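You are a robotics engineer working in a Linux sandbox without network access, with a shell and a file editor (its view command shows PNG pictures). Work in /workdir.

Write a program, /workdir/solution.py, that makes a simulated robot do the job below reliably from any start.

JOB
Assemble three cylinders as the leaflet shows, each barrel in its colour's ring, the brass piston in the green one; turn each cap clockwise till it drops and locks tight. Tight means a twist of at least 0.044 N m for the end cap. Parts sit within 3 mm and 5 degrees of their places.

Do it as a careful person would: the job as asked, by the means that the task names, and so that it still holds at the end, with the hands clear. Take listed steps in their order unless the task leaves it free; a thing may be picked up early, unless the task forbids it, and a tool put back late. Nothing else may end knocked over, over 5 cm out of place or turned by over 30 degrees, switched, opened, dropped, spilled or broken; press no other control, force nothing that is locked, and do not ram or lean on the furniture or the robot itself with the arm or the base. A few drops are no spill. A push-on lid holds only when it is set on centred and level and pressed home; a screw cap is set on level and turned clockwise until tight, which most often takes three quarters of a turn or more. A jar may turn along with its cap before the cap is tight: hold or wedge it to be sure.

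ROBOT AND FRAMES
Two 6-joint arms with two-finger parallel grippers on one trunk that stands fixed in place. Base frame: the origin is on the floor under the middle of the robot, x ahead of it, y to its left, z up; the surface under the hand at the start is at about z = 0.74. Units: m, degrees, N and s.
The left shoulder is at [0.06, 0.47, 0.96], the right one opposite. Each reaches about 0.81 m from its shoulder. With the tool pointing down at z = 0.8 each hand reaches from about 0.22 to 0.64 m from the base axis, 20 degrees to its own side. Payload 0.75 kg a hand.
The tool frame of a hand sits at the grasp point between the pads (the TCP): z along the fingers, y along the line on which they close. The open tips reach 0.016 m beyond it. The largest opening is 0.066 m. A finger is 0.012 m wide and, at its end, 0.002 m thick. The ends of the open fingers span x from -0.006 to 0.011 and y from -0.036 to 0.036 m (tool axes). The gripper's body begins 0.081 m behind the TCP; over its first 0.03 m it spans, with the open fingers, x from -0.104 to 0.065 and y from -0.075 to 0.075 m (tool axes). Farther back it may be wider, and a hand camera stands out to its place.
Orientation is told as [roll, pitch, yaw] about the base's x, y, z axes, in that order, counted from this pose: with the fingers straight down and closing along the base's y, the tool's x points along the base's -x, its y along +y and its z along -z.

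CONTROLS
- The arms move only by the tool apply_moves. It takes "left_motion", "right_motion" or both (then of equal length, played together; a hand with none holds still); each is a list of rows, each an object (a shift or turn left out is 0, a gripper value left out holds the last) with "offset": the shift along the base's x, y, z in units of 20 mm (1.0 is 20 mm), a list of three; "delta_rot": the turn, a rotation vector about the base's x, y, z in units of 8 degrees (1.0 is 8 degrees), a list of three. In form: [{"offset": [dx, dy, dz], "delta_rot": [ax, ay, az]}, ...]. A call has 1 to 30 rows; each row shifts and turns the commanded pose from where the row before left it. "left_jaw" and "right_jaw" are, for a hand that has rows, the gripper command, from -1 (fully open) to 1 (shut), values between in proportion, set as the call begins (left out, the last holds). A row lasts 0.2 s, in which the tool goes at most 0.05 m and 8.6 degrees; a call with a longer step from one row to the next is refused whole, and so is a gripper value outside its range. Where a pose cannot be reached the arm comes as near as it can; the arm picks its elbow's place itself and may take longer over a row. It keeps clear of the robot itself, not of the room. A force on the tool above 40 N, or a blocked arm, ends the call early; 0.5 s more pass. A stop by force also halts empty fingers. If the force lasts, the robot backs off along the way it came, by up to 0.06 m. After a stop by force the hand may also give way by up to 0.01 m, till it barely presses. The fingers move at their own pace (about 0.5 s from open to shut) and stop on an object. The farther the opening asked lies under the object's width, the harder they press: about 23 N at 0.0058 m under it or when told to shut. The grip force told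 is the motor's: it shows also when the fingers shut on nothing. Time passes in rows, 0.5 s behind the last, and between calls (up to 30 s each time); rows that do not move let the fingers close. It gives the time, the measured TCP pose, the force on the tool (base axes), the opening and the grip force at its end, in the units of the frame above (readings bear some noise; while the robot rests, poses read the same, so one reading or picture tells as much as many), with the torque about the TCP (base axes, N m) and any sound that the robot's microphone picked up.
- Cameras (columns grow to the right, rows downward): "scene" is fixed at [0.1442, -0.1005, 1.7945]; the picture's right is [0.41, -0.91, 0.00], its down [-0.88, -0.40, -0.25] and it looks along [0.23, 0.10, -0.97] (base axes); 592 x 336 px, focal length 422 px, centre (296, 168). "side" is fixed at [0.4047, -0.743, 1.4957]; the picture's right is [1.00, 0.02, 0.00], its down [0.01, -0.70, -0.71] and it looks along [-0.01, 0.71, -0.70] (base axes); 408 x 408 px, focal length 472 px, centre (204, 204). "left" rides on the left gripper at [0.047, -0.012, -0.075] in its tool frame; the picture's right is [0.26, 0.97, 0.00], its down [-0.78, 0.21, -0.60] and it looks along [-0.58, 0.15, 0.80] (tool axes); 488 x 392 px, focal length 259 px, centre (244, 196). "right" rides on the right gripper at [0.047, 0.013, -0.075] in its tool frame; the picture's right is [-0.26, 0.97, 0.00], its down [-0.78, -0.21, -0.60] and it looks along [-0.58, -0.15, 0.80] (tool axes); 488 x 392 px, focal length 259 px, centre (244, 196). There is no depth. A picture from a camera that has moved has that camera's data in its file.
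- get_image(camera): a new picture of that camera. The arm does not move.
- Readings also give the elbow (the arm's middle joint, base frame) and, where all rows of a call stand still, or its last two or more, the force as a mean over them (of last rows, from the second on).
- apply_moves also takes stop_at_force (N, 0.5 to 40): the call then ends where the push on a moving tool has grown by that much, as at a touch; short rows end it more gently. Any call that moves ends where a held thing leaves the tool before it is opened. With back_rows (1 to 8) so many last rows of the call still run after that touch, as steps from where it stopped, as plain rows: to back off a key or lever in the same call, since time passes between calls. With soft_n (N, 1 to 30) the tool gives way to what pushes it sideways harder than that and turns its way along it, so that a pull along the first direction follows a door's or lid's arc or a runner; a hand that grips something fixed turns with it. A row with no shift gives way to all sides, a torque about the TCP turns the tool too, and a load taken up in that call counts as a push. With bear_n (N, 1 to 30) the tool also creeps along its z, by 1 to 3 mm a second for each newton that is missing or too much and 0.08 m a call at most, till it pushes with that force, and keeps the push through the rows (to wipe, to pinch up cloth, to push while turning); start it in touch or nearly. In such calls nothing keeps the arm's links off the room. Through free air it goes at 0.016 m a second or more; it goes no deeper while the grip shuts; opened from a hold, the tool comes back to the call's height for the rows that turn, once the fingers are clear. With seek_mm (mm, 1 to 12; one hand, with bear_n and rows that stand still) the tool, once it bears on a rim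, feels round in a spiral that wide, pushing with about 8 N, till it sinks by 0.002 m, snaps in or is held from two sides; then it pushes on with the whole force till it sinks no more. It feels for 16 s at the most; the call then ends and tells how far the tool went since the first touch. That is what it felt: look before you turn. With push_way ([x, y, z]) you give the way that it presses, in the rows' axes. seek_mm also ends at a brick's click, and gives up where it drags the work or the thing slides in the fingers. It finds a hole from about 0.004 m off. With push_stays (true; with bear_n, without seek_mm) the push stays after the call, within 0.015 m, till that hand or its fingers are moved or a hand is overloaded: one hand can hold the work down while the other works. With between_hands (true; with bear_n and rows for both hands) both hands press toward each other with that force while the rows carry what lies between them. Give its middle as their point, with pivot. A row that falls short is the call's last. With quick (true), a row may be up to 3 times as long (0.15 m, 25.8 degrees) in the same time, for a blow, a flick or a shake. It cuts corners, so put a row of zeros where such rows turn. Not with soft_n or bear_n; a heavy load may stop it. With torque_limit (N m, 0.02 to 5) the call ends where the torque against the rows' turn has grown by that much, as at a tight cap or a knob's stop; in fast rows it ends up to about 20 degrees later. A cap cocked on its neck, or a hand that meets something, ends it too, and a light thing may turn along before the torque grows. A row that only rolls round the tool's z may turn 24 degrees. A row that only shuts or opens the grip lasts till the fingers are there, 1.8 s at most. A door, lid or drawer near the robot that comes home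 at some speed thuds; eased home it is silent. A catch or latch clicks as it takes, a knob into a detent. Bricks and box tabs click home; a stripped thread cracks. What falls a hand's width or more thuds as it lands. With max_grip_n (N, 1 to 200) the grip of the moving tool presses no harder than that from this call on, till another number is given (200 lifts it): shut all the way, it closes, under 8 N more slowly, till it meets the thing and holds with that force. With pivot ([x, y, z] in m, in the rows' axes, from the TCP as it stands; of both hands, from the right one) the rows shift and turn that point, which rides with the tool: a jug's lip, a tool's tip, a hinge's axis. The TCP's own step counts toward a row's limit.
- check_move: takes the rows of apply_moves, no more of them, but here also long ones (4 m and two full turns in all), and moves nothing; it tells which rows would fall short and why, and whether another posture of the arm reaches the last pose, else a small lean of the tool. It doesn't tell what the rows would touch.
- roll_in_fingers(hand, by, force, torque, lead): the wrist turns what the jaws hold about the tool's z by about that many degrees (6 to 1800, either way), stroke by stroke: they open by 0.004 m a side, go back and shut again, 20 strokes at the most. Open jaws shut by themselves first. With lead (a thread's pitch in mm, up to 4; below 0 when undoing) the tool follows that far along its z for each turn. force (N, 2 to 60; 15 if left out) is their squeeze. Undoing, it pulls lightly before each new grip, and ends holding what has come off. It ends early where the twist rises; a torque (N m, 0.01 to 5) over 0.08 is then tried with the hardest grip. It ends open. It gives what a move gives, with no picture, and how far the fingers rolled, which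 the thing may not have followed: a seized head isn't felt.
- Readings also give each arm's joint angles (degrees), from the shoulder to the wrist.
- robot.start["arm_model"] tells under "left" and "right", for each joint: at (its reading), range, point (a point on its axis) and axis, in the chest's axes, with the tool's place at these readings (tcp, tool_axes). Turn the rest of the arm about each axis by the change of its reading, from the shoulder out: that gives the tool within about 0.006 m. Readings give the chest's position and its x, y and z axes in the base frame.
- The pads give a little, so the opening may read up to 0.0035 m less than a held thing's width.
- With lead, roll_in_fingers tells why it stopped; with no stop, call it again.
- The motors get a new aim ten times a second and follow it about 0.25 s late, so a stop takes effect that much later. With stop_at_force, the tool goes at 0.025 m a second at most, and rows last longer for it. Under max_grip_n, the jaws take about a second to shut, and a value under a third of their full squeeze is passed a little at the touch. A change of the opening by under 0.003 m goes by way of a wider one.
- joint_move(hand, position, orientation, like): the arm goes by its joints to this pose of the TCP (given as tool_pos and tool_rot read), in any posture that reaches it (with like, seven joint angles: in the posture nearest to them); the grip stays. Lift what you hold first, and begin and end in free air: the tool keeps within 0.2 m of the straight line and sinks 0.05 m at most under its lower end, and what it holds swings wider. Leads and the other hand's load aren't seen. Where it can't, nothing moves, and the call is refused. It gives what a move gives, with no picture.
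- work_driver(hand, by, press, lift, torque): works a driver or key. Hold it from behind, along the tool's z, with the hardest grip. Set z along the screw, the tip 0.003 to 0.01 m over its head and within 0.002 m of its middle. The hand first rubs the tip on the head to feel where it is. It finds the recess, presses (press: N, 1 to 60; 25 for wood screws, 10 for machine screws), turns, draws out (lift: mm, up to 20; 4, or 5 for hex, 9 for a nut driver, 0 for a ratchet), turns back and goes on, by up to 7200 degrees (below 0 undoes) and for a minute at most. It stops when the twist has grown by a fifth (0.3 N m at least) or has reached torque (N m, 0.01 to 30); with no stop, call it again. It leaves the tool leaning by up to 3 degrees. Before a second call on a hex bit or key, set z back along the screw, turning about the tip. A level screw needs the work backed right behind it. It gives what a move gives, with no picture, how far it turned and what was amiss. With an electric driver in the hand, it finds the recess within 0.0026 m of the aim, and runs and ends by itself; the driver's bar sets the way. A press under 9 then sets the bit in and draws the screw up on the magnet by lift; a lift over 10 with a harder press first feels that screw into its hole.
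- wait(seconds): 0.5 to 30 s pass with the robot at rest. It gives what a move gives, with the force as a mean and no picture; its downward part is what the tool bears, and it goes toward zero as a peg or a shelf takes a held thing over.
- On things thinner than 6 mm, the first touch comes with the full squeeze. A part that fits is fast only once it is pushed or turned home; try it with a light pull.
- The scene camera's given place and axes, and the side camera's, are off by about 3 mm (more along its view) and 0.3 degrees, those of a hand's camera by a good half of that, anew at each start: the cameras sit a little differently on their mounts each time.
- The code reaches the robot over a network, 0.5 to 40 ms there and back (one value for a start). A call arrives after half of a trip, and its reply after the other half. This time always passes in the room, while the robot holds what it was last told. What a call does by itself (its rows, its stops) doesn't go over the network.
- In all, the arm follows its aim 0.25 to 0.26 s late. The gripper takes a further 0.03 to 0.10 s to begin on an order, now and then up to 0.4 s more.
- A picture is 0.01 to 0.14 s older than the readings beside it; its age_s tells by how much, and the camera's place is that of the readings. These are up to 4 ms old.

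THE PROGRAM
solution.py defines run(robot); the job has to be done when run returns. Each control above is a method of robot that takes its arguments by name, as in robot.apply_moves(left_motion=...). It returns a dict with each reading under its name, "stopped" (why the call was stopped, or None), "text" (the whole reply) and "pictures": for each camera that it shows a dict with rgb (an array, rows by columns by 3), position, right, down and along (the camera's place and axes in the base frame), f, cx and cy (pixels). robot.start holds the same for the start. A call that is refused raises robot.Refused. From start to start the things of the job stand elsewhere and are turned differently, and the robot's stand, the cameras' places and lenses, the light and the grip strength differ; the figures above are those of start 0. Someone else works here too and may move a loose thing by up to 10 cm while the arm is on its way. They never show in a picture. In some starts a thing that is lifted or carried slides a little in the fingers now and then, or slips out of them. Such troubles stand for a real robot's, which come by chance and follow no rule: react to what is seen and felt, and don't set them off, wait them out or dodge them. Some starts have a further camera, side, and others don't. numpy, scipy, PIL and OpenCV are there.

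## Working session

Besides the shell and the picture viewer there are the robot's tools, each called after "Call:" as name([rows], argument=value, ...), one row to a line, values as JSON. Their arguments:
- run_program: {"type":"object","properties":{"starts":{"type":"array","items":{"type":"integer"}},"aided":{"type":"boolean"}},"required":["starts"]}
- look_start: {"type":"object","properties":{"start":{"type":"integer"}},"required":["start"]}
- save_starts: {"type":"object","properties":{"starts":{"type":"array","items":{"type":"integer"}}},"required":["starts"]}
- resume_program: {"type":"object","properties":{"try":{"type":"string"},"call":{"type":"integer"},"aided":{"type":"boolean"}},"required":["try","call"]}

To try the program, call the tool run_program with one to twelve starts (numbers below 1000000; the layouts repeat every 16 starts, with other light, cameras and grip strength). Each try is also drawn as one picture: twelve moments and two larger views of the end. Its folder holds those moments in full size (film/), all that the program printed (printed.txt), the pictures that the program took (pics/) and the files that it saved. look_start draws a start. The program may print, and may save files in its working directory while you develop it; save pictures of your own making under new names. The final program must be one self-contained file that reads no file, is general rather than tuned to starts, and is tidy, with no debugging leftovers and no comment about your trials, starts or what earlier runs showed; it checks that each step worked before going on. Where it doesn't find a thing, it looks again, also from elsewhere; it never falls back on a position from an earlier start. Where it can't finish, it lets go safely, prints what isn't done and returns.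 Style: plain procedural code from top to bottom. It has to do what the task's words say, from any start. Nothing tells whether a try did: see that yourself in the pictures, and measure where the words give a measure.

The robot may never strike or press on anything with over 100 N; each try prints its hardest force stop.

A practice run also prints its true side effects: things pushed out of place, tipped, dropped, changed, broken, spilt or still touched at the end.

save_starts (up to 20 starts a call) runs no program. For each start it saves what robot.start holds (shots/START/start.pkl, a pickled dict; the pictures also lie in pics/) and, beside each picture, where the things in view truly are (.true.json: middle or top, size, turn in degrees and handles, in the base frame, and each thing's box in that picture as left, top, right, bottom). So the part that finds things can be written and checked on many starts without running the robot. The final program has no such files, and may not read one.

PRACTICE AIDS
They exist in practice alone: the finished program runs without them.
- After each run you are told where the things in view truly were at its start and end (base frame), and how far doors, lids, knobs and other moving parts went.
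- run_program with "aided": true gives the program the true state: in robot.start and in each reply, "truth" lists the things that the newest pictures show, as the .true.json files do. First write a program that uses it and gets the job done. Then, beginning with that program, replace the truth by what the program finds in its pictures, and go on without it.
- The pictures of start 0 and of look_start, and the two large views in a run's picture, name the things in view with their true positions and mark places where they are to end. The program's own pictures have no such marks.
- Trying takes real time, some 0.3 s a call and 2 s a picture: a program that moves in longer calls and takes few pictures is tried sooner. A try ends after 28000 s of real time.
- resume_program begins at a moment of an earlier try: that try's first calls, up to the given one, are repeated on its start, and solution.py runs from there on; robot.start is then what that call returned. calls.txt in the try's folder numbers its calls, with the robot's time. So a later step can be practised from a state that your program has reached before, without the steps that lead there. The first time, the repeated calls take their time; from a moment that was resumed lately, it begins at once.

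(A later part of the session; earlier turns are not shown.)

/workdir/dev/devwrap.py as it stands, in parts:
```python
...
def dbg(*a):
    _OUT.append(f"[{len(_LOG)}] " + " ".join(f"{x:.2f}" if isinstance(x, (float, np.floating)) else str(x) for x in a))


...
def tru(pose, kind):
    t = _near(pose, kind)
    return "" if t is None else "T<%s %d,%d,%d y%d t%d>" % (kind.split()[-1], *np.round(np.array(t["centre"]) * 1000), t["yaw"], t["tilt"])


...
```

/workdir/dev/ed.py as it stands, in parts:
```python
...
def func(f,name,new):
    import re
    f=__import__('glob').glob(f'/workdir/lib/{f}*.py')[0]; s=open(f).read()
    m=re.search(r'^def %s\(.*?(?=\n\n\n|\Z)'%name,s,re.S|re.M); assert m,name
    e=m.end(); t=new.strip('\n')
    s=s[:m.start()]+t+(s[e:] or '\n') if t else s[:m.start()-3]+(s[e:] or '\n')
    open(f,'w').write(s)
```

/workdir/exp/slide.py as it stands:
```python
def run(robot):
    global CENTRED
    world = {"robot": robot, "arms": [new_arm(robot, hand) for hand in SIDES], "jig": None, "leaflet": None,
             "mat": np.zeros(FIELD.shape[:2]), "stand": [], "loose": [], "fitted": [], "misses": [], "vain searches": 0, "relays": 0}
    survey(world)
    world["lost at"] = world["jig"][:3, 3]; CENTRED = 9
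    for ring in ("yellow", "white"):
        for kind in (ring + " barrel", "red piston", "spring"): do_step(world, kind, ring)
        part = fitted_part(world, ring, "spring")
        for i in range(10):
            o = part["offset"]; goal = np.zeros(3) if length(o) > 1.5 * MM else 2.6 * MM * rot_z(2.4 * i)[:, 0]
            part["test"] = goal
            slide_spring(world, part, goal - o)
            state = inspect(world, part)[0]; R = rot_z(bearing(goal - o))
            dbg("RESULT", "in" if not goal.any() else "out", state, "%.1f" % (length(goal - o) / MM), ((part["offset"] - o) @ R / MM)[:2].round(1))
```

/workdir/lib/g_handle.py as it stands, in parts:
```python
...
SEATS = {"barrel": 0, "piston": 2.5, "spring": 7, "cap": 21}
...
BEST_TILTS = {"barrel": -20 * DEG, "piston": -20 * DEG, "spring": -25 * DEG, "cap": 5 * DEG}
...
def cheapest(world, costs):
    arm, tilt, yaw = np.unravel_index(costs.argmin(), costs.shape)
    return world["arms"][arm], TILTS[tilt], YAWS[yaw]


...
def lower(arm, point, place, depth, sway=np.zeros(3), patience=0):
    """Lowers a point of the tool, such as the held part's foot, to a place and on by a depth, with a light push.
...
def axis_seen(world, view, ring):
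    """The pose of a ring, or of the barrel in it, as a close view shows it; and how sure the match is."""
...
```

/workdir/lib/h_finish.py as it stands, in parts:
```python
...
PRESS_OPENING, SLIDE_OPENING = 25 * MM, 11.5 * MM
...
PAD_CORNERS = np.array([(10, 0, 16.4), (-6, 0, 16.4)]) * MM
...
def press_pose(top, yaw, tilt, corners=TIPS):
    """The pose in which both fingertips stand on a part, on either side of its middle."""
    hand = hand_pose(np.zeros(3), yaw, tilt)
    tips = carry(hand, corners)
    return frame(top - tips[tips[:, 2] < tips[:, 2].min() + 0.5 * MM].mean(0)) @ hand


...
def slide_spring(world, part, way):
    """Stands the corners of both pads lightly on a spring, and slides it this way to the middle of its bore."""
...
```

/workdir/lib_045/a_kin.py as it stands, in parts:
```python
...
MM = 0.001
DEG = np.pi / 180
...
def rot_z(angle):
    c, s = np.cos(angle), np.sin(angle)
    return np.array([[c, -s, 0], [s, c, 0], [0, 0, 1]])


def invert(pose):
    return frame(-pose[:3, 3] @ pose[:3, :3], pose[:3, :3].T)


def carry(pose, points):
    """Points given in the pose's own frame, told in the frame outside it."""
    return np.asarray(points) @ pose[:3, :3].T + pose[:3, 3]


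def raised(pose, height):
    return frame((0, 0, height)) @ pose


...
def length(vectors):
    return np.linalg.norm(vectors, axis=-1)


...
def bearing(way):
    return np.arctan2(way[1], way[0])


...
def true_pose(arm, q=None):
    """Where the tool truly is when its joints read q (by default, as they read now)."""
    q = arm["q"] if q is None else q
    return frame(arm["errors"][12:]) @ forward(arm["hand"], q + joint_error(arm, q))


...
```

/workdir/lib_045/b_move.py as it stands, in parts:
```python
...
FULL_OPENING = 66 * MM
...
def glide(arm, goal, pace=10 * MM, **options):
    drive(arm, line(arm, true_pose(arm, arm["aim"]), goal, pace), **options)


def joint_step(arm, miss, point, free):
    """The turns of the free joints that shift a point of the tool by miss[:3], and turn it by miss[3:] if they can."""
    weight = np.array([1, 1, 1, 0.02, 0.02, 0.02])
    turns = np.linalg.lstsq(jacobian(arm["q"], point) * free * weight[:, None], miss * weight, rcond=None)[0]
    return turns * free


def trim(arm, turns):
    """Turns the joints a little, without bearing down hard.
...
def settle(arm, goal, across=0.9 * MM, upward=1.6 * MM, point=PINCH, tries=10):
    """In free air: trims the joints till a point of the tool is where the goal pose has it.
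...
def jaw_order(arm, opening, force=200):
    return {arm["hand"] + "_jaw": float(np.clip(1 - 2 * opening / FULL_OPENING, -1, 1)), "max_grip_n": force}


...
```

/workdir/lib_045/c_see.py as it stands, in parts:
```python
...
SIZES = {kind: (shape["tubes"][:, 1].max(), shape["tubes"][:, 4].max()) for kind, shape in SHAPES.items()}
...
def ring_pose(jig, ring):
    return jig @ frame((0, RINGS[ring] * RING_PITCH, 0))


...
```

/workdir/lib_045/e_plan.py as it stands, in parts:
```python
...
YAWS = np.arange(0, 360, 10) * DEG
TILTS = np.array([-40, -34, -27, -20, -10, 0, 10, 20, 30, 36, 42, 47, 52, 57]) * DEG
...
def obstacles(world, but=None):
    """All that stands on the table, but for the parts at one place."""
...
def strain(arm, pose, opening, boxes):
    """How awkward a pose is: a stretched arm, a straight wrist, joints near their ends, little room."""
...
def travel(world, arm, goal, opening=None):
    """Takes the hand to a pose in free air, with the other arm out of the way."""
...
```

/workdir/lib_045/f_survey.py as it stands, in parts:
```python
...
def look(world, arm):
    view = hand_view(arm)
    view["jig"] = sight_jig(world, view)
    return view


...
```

```bash
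cd /workdir && ls runs/051_start203/ | head; head -c 1500 runs/051_start203/printed.txt; cat dev/devwrap.py
```

```text
calls.txt
dbg.txt
film
film.png
log.pkl
pics
printed.txt
solution.py
calls 741 real 374 cpu 39


# ================================================================ development only
import pickle as _pk, time as _time, traceback as _tb
np.set_printoptions(precision=2, suppress=True, linewidth=200)
_LOG = []
_NOTES = []
_TRUTH = {}
_OUT = []


def dbg(*a):
    _OUT.append(f"[{len(_LOG)}] " + " ".join(f"{x:.2f}" if isinstance(x, (float, np.floating)) else str(x) for x in a))


def note(tag, **k):
    _NOTES.append(dict(k, tag=tag, call=len(_LOG)))


def slim(view):
    return {k: view[k] for k in ("camera", "tool", "q", "f", "middle", "call", "opening") if k in view}


_NAMES = {"yellow barrel": "wide-bore barrel", "white barrel": "wide-bore barrel", "green barrel": "narrow-bore barrel", "red piston": "large piston",
          "brass piston": "small piston", "spring": "coil spring", "cap": "end cap"}


def _near(pose, kind):
    c = [t for t in _TRUTH["last"] or [] if t["name"] == _NAMES[kind]]
    return min(c, key=lambda t: length(np.array(t["centre"]) - pose[:3, 3])) if c else None


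def tru(pose, kind):
    t = _near(pose, kind)
    return "" if t is None else "T<%s %d,%d,%d y%d t%d>" % (kind.split()[-1], *np.round(np.array(t["centre"]) * 1000), t["yaw"], t["tilt"])


def phase_error(pose, kind, offset):
    t = _near(pose, kind)
    return None if t is None else (bearing(pose[:, 0]) / DEG - t["yaw"] - offset + 60) % 120 - 60


def show_parts(world):
    dbg("PARTS", " | ".join("%s %d,%d %.2f" % (p["kind"], *(p["pose"][:2, 3] * 1000), p["score"]) for p in sorted(world["loose"], key=lambda p: p["kind"])))


class _Proxy:
    def __init__(s, r):
        s._r = r; s.start = r.start; s.Refused = r.Refused
        s._old = []
        if "REPLAY" in globals():
            import glob, os
            d = "/workdir/runs/" + REPLAY[0]; D = _pk.load(open(d + "/log.pkl", "rb")); s.start = D["start"]; s._old = D["log"][:REPLAY[1]]
            F = sorted((f for f in glob.glob(d + "/pics/*.png") if "/000_" not in f), key=lambda f: int(os.path.basename(f).split("_")[0]))
            for l in D["log"][::-1]:
                if l[0] == "get_image" and not isinstance(l[2], str):
                    for p in l[2]["pictures"].values():
                        if "file" not in p: p["file"] = F.pop()
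        _TRUTH["last"] = s.start.get("truth")

    def __getattr__(s, n):
        f = getattr(s._r, n)

        def g(**k):
            try:
                if len(_LOG) < len(s._old):
                    m, _, r = s._old[len(_LOG)]; assert m == n, ("replay differs", len(_LOG), m, n)
                    if isinstance(r, str): raise s.Refused(r)
                    for p in r["pictures"].values(): p["rgb"] = cv2.imread(p["file"])[:, :, ::-1].copy()
                else: r = f(**k)
            except s._r.Refused as e:
                _LOG.append((n, k, str(e))); dbg("REFUSED", n, e); raise
            c = dict(r)
            c["pictures"] = {a: {x: y for x, y in p.items() if x != "rgb"} for a, p in (r.get("pictures") or {}).items()}
            _LOG.append((n, k, c))
            if r.get("truth"): _TRUTH["last"] = r["truth"]
            if r.get("stopped"): dbg("STOPPED", r["stopped"])
            if r.get("sound"): dbg("SOUND", r["sound"])
            return r
        return g


_run = run


def run(robot):
    t = _time.time()
    try:
        robot = _Proxy(robot); _run(robot)
    except Exception:
        dbg(_tb.format_exc()); print(_tb.format_exc()[-600:])
    finally:
        _pk.dump(dict(start=robot.start, log=_LOG, notes=_NOTES), open("log.pkl", "wb"))
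        open("dbg.txt", "w").write("\n".join(_OUT) + "\n")
        print("calls", len(_LOG), "real", round(_time.time() - t), "cpu", round(_time.process_time()))
```

```bash
cd /workdir && grep -h -E " slide |drag|after|RESULT" runs/051_start203/dbg.txt | head -90 | cut -c1-150
```

```text
[151]  slide left -20.00 160.00 [ 2.8 -0.8  0. ] T<spring 519,151,769 y-147 t0>
[167] RESULT x @ -20 [-0.6 -0.7  1.2]
[167]    drag [-3.54 -0.75  1.16] 3.20 11.80 T<spring 519,150,769 y-147 t1> T<barrel 520,150,766 y26 t0>
[168]    drag [-1.    0.15  0.72] 1.30 11.80 T<spring 519,150,769 y-147 t0> T<barrel 520,150,766 y26 t0>
[169]    drag [-0.35  0.13  0.82] 1.80 11.80 T<spring 520,151,769 y-147 t0> T<barrel 520,150,766 y26 t0>
[170]    after T<spring 519,151,769 y-147 t0> T<barrel 520,150,766 y26 t0>
[172] RESULT out home 2.9 [-0.6 -0.2]
[175]  slide left -20.00 130.00 [-1.12  0.96  0.  ] T<spring 519,151,769 y-147 t0>
[194] RESULT x @ -20 [-0.2 -0.2  0.6]
[194]    drag [-1.66 -0.22  0.62] 4.10 11.90 T<spring 519,152,769 y-148 t1> T<barrel 520,150,766 y26 t0>
[195]    drag [-1.62  0.2   0.72] 2.60 11.90 T<spring 519,151,769 y-148 t1> T<barrel 520,150,766 y26 t0>
[196]    drag [-1.3   0.44  0.64] 4.10 11.90 T<spring 518,151,769 y-148 t0> T<barrel 520,150,766 y26 t0>
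[197]    drag [-0.96 -0.02  0.5 ] 4.40 11.90 T<spring 518,152,769 y-148 t0> T<barrel 520,150,766 y26 t0>
[198]    drag [-1.01  0.2   0.53] 3.50 11.90 T<spring 518,152,769 y-148 t1> T<barrel 520,150,766 y26 t0>
[199]    drag [-1.06  0.02  0.52] 2.80 11.80 T<spring 518,152,769 y-148 t0> T<barrel 520,150,766 y26 t0>
[200]    drag [-0.44  0.4   0.74] 2.60 11.90 T<spring 518,152,769 y-148 t1> T<barrel 520,150,766 y26 t0>
[201]    drag [-0.43  0.38  0.62] 3.80 11.80 T<spring 518,152,769 y-148 t0> T<barrel 520,150,766 y26 t0>
[203]    after T<spring 518,152,769 y-149 t0> T<barrel 520,150,766 y26 t0>
[205] RESULT out home 1.5 [1.3 0. ]
[207]  slide left -20.00 130.00 [ 1.8 -1.6  0. ] T<spring 518,152,769 y-149 t0>
[217] RESULT x @ -20 [0.6 0.1 0.6]
[217]    drag [-1.85  0.14  0.58] 3.50 11.90 T<spring 518,152,769 y-148 t0> T<barrel 520,150,766 y26 t0>
[218]    drag [-1.68  0.2   0.7 ] 4.30 11.90 T<spring 518,152,769 y-148 t0> T<barrel 520,150,766 y26 t0>
[219]    drag [ 0.32 -0.18  1.11] 3.40 11.90 T<spring 519,151,770 y-148 t7> T<barrel 520,150,766 y26 t0>
[220]    after T<spring 518,151,769 y-148 t0> T<barrel 520,150,766 y26 t0>
[222] RESULT in home 2.4 [ 0.4 -0.2]
[224]  slide left -20.00 130.00 [ 1.6 -1.2  0. ] T<spring 518,151,769 y-148 t0>
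[234] RESULT x @ -20 [ 0.4 -0.2  0.9]
[234]    drag [-1.56 -0.23  0.93] 4.10 11.80 T<spring 518,151,769 y-148 t0> T<barrel 520,150,766 y26 t0>
[235]    drag [-0.68  0.28  1.02] 2.60 11.90 T<spring 519,151,769 y-148 t2> T<barrel 520,150,766 y26 t0>
[236]    drag [-0.55  0.43  0.91] 3.40 11.90 T<spring 519,151,769 y-148 t1> T<barrel 520,150,766 y26 t0>
[237]    drag [-0.53 -0.22  0.86] 2.80 11.90 T<spring 518,150,769 y-148 t1> T<barrel 520,150,766 y26 t0>
[238]    drag [1.39 0.16 1.23] 2.90 11.90 T<spring 520,150,770 y-148 t3> T<barrel 520,150,766 y26 t0>
[239]    after T<spring 519,151,769 y-147 t0> T<barrel 520,150,766 y26 t0>
[241] RESULT in home 2.0 [1.  0.3]
[244]  slide left -27.00 210.00 [-1.96 -1.25  0.  ] T<spring 519,151,769 y-147 t0>
[258] RESULT x @ -27 [-0.5 -0.   0.5]
[258]    drag [-2.79 -0.01  0.46] 4.30 11.60 T<spring 520,151,769 y-147 t1> T<barrel 520,150,766 y26 t0>
[259]    drag [-2.79 -0.35  0.46] 4.40 11.60 T<spring 519,151,769 y-147 t1> T<barrel 520,150,766 y26 t0>
[260]    drag [-2.59 -0.05  0.09] 7.10 11.60 T<spring 519,151,769 y-147 t1> T<barrel 520,150,766 y26 t0>
[261]    drag [-1.64 -0.22  0.3 ] 6.30 11.60 T<spring 519,151,769 y-147 t0> T<barrel 520,150,766 y26 t0>
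[262]    drag [-1.66  0.59  0.23] 5.80 11.70 T<spring 519,150,769 y-146 t1> T<barrel 520,150,766 y26 t0>
[263]    drag [-1.25  0.69  0.44] 5.50 11.70 T<spring 519,150,769 y-147 t0> T<barrel 520,150,766 y26 t0>
[264]    drag [-0.88  0.52  0.64] 3.70 11.60 T<spring 518,150,769 y-146 t0> T<barrel 520,150,766 y26 t0>
[265]    drag [-0.62  0.5   0.75] 4.00 11.60 T<spring 518,150,769 y-146 t0> T<barrel 520,150,766 y26 t0>
[267]    after T<spring 517,151,769 y-145 t0> T<barrel 520,150,766 y26 t0>
[269] RESULT out home 2.3 [ 0.9 -0.8]
[271]  slide left -20.00 160.00 [ 1.8 -1.   0. ] T<spring 517,151,769 y-145 t0>
[286] RESULT x @ -20 [0.3 0.9 0.6]
[286]    drag [-1.75  0.87  0.65] 3.80 11.60 T<spring 518,151,770 y-144 t4> T<barrel 520,150,766 y26 t0>
[287]    drag [-1.07  0.85  0.74] 1.80 11.60 T<spring 518,151,770 y-144 t4> T<barrel 520,150,766 y26 t0>
[288]    drag [0.2  0.41 1.05] 2.00 11.70 T<spring 519,151,770 y-144 t7> T<barrel 520,150,766 y26 t0>
[289]    after T<spring 518,151,769 y-144 t0> T<barrel 520,150,766 y26 t0>
[291] RESULT in home 2.1 [ 0.1 -0.2]
[293]  slide left -20.00 160.00 [ 1.8 -0.8  0. ] T<spring 518,151,769 y-144 t0>
[302] RESULT x @ -20 [0.8 0.3 0.6]
[302]    drag [-1.17  0.29  0.62] 3.70 11.70 T<spring 519,151,769 y-143 t0> T<barrel 520,150,766 y26 t0>
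[303]    drag [-1.51  0.21  0.64] 3.40 11.70 T<spring 518,151,769 y-144 t0> T<barrel 520,150,766 y26 t0>
[304]    drag [-0.66 -0.06  0.55] 4.30 11.70 T<spring 519,150,769 y-143 t2> T<barrel 520,150,766 y26 t0>
[305]    drag [-0.02 -0.01  0.63] 4.60 11.70 T<spring 519,150,769 y-144 t3> T<barrel 520,150,766 y26 t0>
[306]    after T<spring 519,150,769 y-144 t0> T<barrel 520,150,766 y26 t0>
[308] RESULT in home 2.0 [1.4 0.4]
[311]  slide left -27.00 70.00 [-0.8  -2.91  0.  ] T<spring 519,150,769 y-144 t0>
[321] RESULT x @ -27 [ 0.7 -0.7  0.6]
[321]    drag [-2.34 -0.73  0.64] 3.00 11.20 T<spring 518,150,769 y-144 t2> T<barrel 520,150,766 y26 t0>
[322]    drag [-1.84 -0.36  0.56] 2.90 11.20 T<spring 518,150,769 y-144 t2> T<barrel 520,150,766 y26 t0>
[323]    drag [-1.11  0.51  0.57] 2.90 11.20 T<spring 519,149,769 y-144 t2> T<barrel 520,150,766 y26 t0>
[324]    drag [-0.71 -0.33  0.61] 2.10 11.20 T<spring 518,149,769 y-144 t2> T<barrel 520,150,766 y26 t0>
[325]    drag [-0.19 -0.24  0.74] 1.60 11.20 T<spring 518,148,770 y-144 t4> T<barrel 520,150,766 y26 t0>
[326]    after T<spring 517,149,769 y-144 t0> T<barrel 520,150,766 y26 t0>
[328] RESULT out home 3.0 [ 1.7 -1.6]
[331]  slide left -27.00 190.00 [2.4 0.6 0. ] T<spring 517,149,769 y-144 t0>
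[343] RESULT x @ -27 [ 0.2 -0.1  0.7]
[343]    drag [-2.3  -0.1   0.75] 3.60 11.60 T<spring 517,148,769 y-144 t0> T<barrel 520,150,766 y26 t0>
[344]    drag [-0.73 -0.37  0.94] 1.40 11.50 T<spring 519,148,770 y-144 t3> T<barrel 520,150,766 y26 t0>
[345]    drag [-0.98 -0.02  0.73] 3.30 11.50 T<spring 518,149,769 y-145 t1> T<barrel 520,150,766 y26 t0>
[346]    drag [-0.6   0.38  0.83] 2.60 11.50 T<spring 518,149,769 y-144 t1> T<barrel 520,150,766 y26 t0>
[347]    drag [ 0.41 -0.9   1.33] 1.70 11.50 T<spring 520,149,770 y-145 t2> T<barrel 520,150,766 y26 t0>
[348]    after T<spring 519,149,769 y-145 t0> T<barrel 520,150,766 y26 t0>
[350] RESULT in home 2.5 [ 1.9 -0.5]
[353]  slide left -20.00 130.00 [-2.    1.59  0.  ] T<spring 519,149,769 y-145 t0>
[362] RESULT x @ -20 [-0.3  0.4  0.7]
[362]    drag [-2.89  0.42  0.65] 3.40 11.90 T<spring 520,149,769 y-145 t2> T<barrel 520,150,766 y26 t0>
[363]    drag [-2.71  0.31  0.55] 3.40 12.00 T<spring 520,149,769 y-144 t1> T<barrel 520,150,766 y26 t0>
[364]    drag [-2.44  0.17  0.45] 4.70 11.90 T<spring 520,149,769 y-145 t1> T<barrel 520,150,766 y26 t0>
[365]    drag [-1.73 -0.17  0.33] 6.40 11.90 T<spring 519,150,769 y-144 t0> T<barrel 520,150,766 y26 t0>
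[366]    drag [-1.24 -0.16  0.42] 5.70 11.90 T<spring 519,150,769 y-145 t0> T<barrel 520,150,766 y26 t0>
[367]    drag [-0.65  0.14  0.43] 3.10 12.00 T<spring 518,150,769 y-145 t0> T<barrel 519,150,766 y26 t0>
[368]    drag [0.24 0.42 0.84] 3.60 12.00 T<spring 518,150,769 y-145 t1> T<barrel 520,150,766 y26 t0>
[369]    after T<spring 517,150,769 y-145 t0> T<barrel 520,150,766 y26 t0>
```

```bash
cd /workdir && grep -n "^SIZES" -A4 lib/c_see.py; dev/e <<'EOF'
sub('h','''    top = top + part.pop("test", 0); dbg(''','''    top = top + part.pop("test", 0); dbg(''')
sub('h','''    height = (0, 0, SEATS["spring"] * MM + SIZES["spring"][1])
''','''    height, ahead = (0, 0, SEATS["spring"] * MM + SIZES["spring"][1]), way / length(way)
    way = way + 1.2 * MM * ahead
''')
sub('h','''        miss = (top + way - carry(true_pose(arm), tips))[:2]
''','''        miss = (top + way - 0.5 * MM * ahead - carry(true_pose(arm), tips))[:2]
''')
EOF
python3 build.py exp/slide.py
```

```text
60:SIZES = {kind: (shape["tubes"][:, 1].max(), shape["tubes"][:, 4].max()) for kind, shape in SHAPES.items()}
61-# Half the depth, half the width and the height of the leaflet, which stands like a tent.
62-LEAFLET = np.array([96.5, 210, 265]) * MM
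63-# One finger in the tool frame, in millimetres, with y counted outward from its pad.
64-FINGER_EDGES = [((0, 0, 16.6), (5, 0, 16.1), 10), ((-1.3, 0.1, 14.8), (-21, 5.64, -40), 40),
```

Call:
run_program(starts=[203,70007], aided=true)

```text
start 203: the program ran to its end; ended at 947 s after 760 calls; force stops 0; side effects: none; picture: runs/052_start203/film.png
truly, at the start (base frame, m): wide-bore barrel middle [0.601, 0.026, 0.752], turned -43.0 degrees; large piston middle [0.364, 0.081, 0.751], turned -100.0 degrees; coil spring middle [0.479, -0.068, 0.748], turned -14.0 degrees; narrow-bore barrel middle [0.433, 0.115, 0.752], turned 66.0 degrees; small piston middle [0.68, -0.235, 0.751], turned 164.0 degrees; coil spring middle [0.584, 0.095, 0.748], turned -136.0 degrees; wide-bore barrel middle [0.598, 0.235, 0.752], turned -15.0 degrees; large piston middle [0.408, -0.043, 0.751], turned -13.0 degrees; coil spring middle [0.597, -0.042, 0.748], turned -123.0 degrees; end cap middle [0.426, -0.104, 0.764], turned -91.0 degrees; end cap middle [0.424, -0.162, 0.764], turned -56.0 degrees; end cap middle [0.423, -0.22, 0.764], turned -21.0 degrees; cap stand middle [0.424, -0.162, 0.752], turned -91.0 degrees; small parts tray middle [0.57, -0.175, 0.744], turned -90.0 degrees; black lead middle [0.428, -0.425, 0.743]; black plug middle [0.555, -0.401, 0.746], turned -90.0 degrees
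truly, at the end (base frame, m): wide-bore barrel middle [0.52, 0.15, 0.766], turned 36.0 degrees; large piston middle [0.519, 0.15, 0.767], turned -52.0 degrees; coil spring middle [0.518, -0.008, 0.769], turned -22.0 degrees; narrow-bore barrel middle [0.433, 0.115, 0.752], turned 66.0 degrees; small piston middle [0.68, -0.235, 0.751], turned 164.0 degrees; coil spring middle [0.519, 0.15, 0.769], turned -147.0 degrees; wide-bore barrel middle [0.52, -0.01, 0.766], turned -33.0 degrees; large piston middle [0.519, -0.009, 0.767], turned 6.0 degrees; coil spring middle [0.597, -0.042, 0.748], turned -123.0 degrees; end cap middle [0.426, -0.104, 0.764], turned -91.0 degrees; end cap middle [0.424, -0.162, 0.764], turned -56.0 degrees; end cap middle [0.423, -0.22, 0.764], turned -21.0 degrees; cap stand middle [0.424, -0.162, 0.752], turned -91.0 degrees; small parts tray middle [0.57, -0.175, 0.744], turned -90.0 degrees; leaflet middle [0.767, 0.117, 0.873], turned -87.0 degrees; black lead middle [0.428, -0.425, 0.743]
calls 760 real 405 cpu 44

start 70007: the program ran to its end; ended at 1121 s after 991 calls; force stops 0; side effects: none; picture: runs/052_start70007/film.png
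truly, at the start (base frame, m): wide-bore barrel middle [0.445, 0.066, 0.752], turned 87.0 degrees; large piston middle [0.193, -0.32, 0.751], turned -65.0 degrees; narrow-bore barrel middle [0.305, -0.033, 0.752], turned 53.0 degrees; small piston middle [0.42, -0.236, 0.751], turned 70.0 degrees; coil spring middle [0.473, -0.068, 0.748], turned -165.0 degrees; wide-bore barrel middle [0.306, 0.093, 0.752], turned 38.0 degrees; large piston middle [0.26, -0.227, 0.751], turned -28.0 degrees; coil spring middle [0.558, -0.381, 0.748], turned 85.0 degrees; end cap middle [0.271, -0.33, 0.764], turned -93.0 degrees; end cap middle [0.268, -0.388, 0.764], turned -58.0 degrees; end cap middle [0.265, -0.446, 0.764], turned -23.0 degrees; small parts tray middle [0.42, -0.375, 0.744], turned -90.0 degrees; cap stand middle [0.268, -0.388, 0.752], turned -93.0 degrees; red tape gun middle [0.359, 0.369, 0.769], turned 10.0 degrees; leaflet middle [0.649, -0.101, 0.873], turned -107.0 degrees
truly, at the end (base frame, m): wide-bore barrel middle [0.37, -0.05, 0.766], turned 81.0 degrees; large piston middle [0.369, -0.209, 0.767], turned -19.0 degrees; coil spring middle [0.37, -0.05, 0.769], turned 152.0 degrees; narrow-bore barrel middle [0.305, -0.033, 0.752], turned 53.0 degrees; small piston middle [0.42, -0.236, 0.751], turned 70.0 degrees; coil spring middle [0.532, -0.055, 0.748], turned -155.0 degrees; wide-bore barrel middle [0.37, -0.21, 0.766], turned 49.0 degrees; large piston middle [0.369, -0.05, 0.767], turned 22.0 degrees; coil spring middle [0.37, -0.209, 0.769], turned 59.0 degrees; end cap middle [0.271, -0.33, 0.764], turned -93.0 degrees; end cap middle [0.268, -0.388, 0.764], turned -58.0 degrees; end cap middle [0.265, -0.446, 0.764], turned -23.0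 degrees; small parts tray middle [0.42, -0.375, 0.744], turned -90.0 degrees; cap stand middle [0.268, -0.388, 0.752], turned -93.0 degrees; red tape gun middle [0.359, 0.369, 0.769], turned 10.0 degrees; leaflet middle [0.649, -0.101, 0.873], turned -107.0 degrees
truly, parts that move: brown carton right top flap turns from 90 (shut) to 0 (open) degrees: -0 at the start, -0 to -0 on the way, -0 at the end; brown carton back wall turns from 90 (shut) to 0 (open) degrees: 178 at the start, 178 to 178 on the way, 178 at the end; brown carton back top flap turns from 90 (shut) to 0 (open) degrees: 0 at the start, 0 to 0 on the way, 0 at the end; brown carton right wall turns from 90 (shut) to 0 (open) degrees: 2 at the start, 2 to 2 on the way, 2 at the end; brown carton back bottom flap turns from 90 (shut) to 0 (open) degrees: 0 at the start, 0 to 0 on the way, 0 at the end
calls 991 real 478 cpu 51
```

```bash
cd /workdir && grep -h -E "RESULT (in|out)|TROUBLE" runs/052_*/dbg.txt | cut -d' ' -f3- | sort | column -c 160; grep -h drag runs/052_*/dbg.txt | grep -o "spring [^>]*" | grep -o " t[0-9]*" | sort | uniq -c | tr '\n' ' '
```

```text
     68  t0      82  t1      33  t2       6  t3       8  t4       8  t5       4  t6       4  t7       4  t8       4  t9 bash: column: command not found
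```

```bash
cd /workdir && grep -h -E "RESULT (in|out)|TROUBLE" runs/052_*/dbg.txt | cut -d' ' -f3- | sort | paste - - - -
```

```text
in home 1.6 [ 1.6 -0.3]	in home 1.6 [ 1.9 -0.5]	in home 1.6 [1.2 0.2]	in home 1.6 [4.2 1.1]
in home 1.8 [1.9 0.4]	in home 1.9 [ 0.4 -0.5]	in home 2.0 [ 1.2 -0.3]	in home 2.1 [ 1.9 -0.6]
in home 2.1 [2.1 0.4]	in home 2.2 [ 1.3 -0.4]	in home 2.4 [1.4 0.7]	in home 2.4 [1.6 0. ]
in home 2.4 [2.3 0.2]	in home 2.5 [ 1.8 -0.8]	in home 2.8 [ 1.6 -0.5]	out home 1.8 [0.8 0.3]
out home 2.2 [0.1 0.2]	out home 2.2 [1.1 0.6]	out home 2.2 [1.7 0.6]	out home 2.3 [1.1 1. ]
out home 2.3 [1.5 0. ]	out home 2.4 [0. 0.]	out home 2.4 [1.  0.1]	out home 2.5 [ 0.1 -0.3]
out home 2.8 [-0.2 -0.1]	out home 2.8 [2.3 2.4]	out home 2.9 [ 2.2 -0.7]	out home 2.9 [ 2.4 -0.5]
out home 2.9 [1.7 0.1]	out home 3.0 [1.  0.4]	out home 3.1 [1.6 0.7]	out home 3.1 [2.8 0.3]
out home 3.2 [0.8 0.1]	out home 3.2 [2.7 0.7]	out home 3.4 [2.6 2.3]	out home 3.5 [2.  0.2]
out home 3.7 [1.  0.6]	out home 3.8 [0. 0.]	out home 3.8 [1.5 1.3]	out home 3.9 [1.7 0.1]
the fingers have missed the spring	the spring is not where it was		
```

```bash
cd /workdir && dev/e <<'EOF'
func('h','slide_spring','''def slide_spring(world, part, way):
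    """Slides a spring this way, to the middle of its bore, under the corners of both pads.

    They stand a little behind the spring's middle, so that it does not tip.
    """
    height, ahead = (0, 0, SEATS["spring"] * MM + SIZES["spring"][1]), way / length(way)
    aside = -way - 1.2 * MM * ahead
    top = carry(ring_pose(world["jig"], part["ring"]), height) + aside
    boxes = obstacles(world, but=top)
    costs = np.array([[[strain(arm, press_pose(top, yaw, tilt, PAD_CORNERS), FULL_OPENING, boxes)
                        + 3 * abs(tilt - BEST_TILTS["spring"]) + 20 * (abs(tilt) < 15 * DEG)
                        for yaw in YAWS] for tilt in TILTS] for arm in world["arms"]])
    arm, tilt, yaw = cheapest(world, costs + 20 * np.sin(YAWS - bearing(way)) ** 2)
    travel(world, arm, raised(press_pose(top, yaw, tilt, PAD_CORNERS), 0.015), FULL_OPENING)
    top = carry(axis_seen(world, look(world, arm), part["ring"])[0], height) + aside
    dbg(" slide", arm["hand"], tilt / DEG, yaw / DEG, way / MM, tru(part["pose"], "spring"))  #D
    goal = press_pose(top, yaw, tilt, PAD_CORNERS)
    tips = carry(invert(goal), top)
    glide(arm, raised(goal, 6 * MM), pace=3 * MM, **jaw_order(arm, SLIDE_OPENING))
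    settle(arm, raised(goal, 6 * MM), across=0.6 * MM, point=tips)
    lower(arm, tips, top, 2.5 * MM)
    for _ in range(8):
        miss = (top + way + 0.7 * MM * ahead - carry(true_pose(arm), tips)) * (1, 1, 0)
        dbg("   drag", miss @ rot_z(bearing(way)) / MM, arm["push"], arm["opening"] / MM, tru(part["pose"], "spring"), tru(part["pose"], part["ring"] + " barrel"))  #D
        if miss @ ahead < 0.4 * MM:
            break
        turns = joint_step(arm, np.r_[0.5 * miss, 0, 0, 0], tips, np.array([0, 1, 0, 1, 1, 1]))
        turns[1] = max(turns[1], 0.001 * DEG)  # The shoulder keeps bearing down.
        trim(arm, turns)
    glide(arm, raised(true_pose(arm), 0.02), pace=4 * MM)
    dbg("   after", tru(part["pose"], "spring"), tru(part["pose"], part["ring"] + " barrel"))  #D
''')
sub('h','''        part["offset"] = offset; dbg("NOTE''','''        dbg("NOTE''')
EOF
python3 build.py final /tmp/f.py; python3 build.py dev; grep -n "def slide_spring" -B3 -A3 lib/h_finish.py
```

```text
151-    let_go(arm)
152-
153-
154:def slide_spring(world, part, way):
155-    """Slides a spring this way, to the middle of its bore, under the corners of both pads.
156-
157-    They stand a little behind the spring's middle, so that it does not tip.
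```

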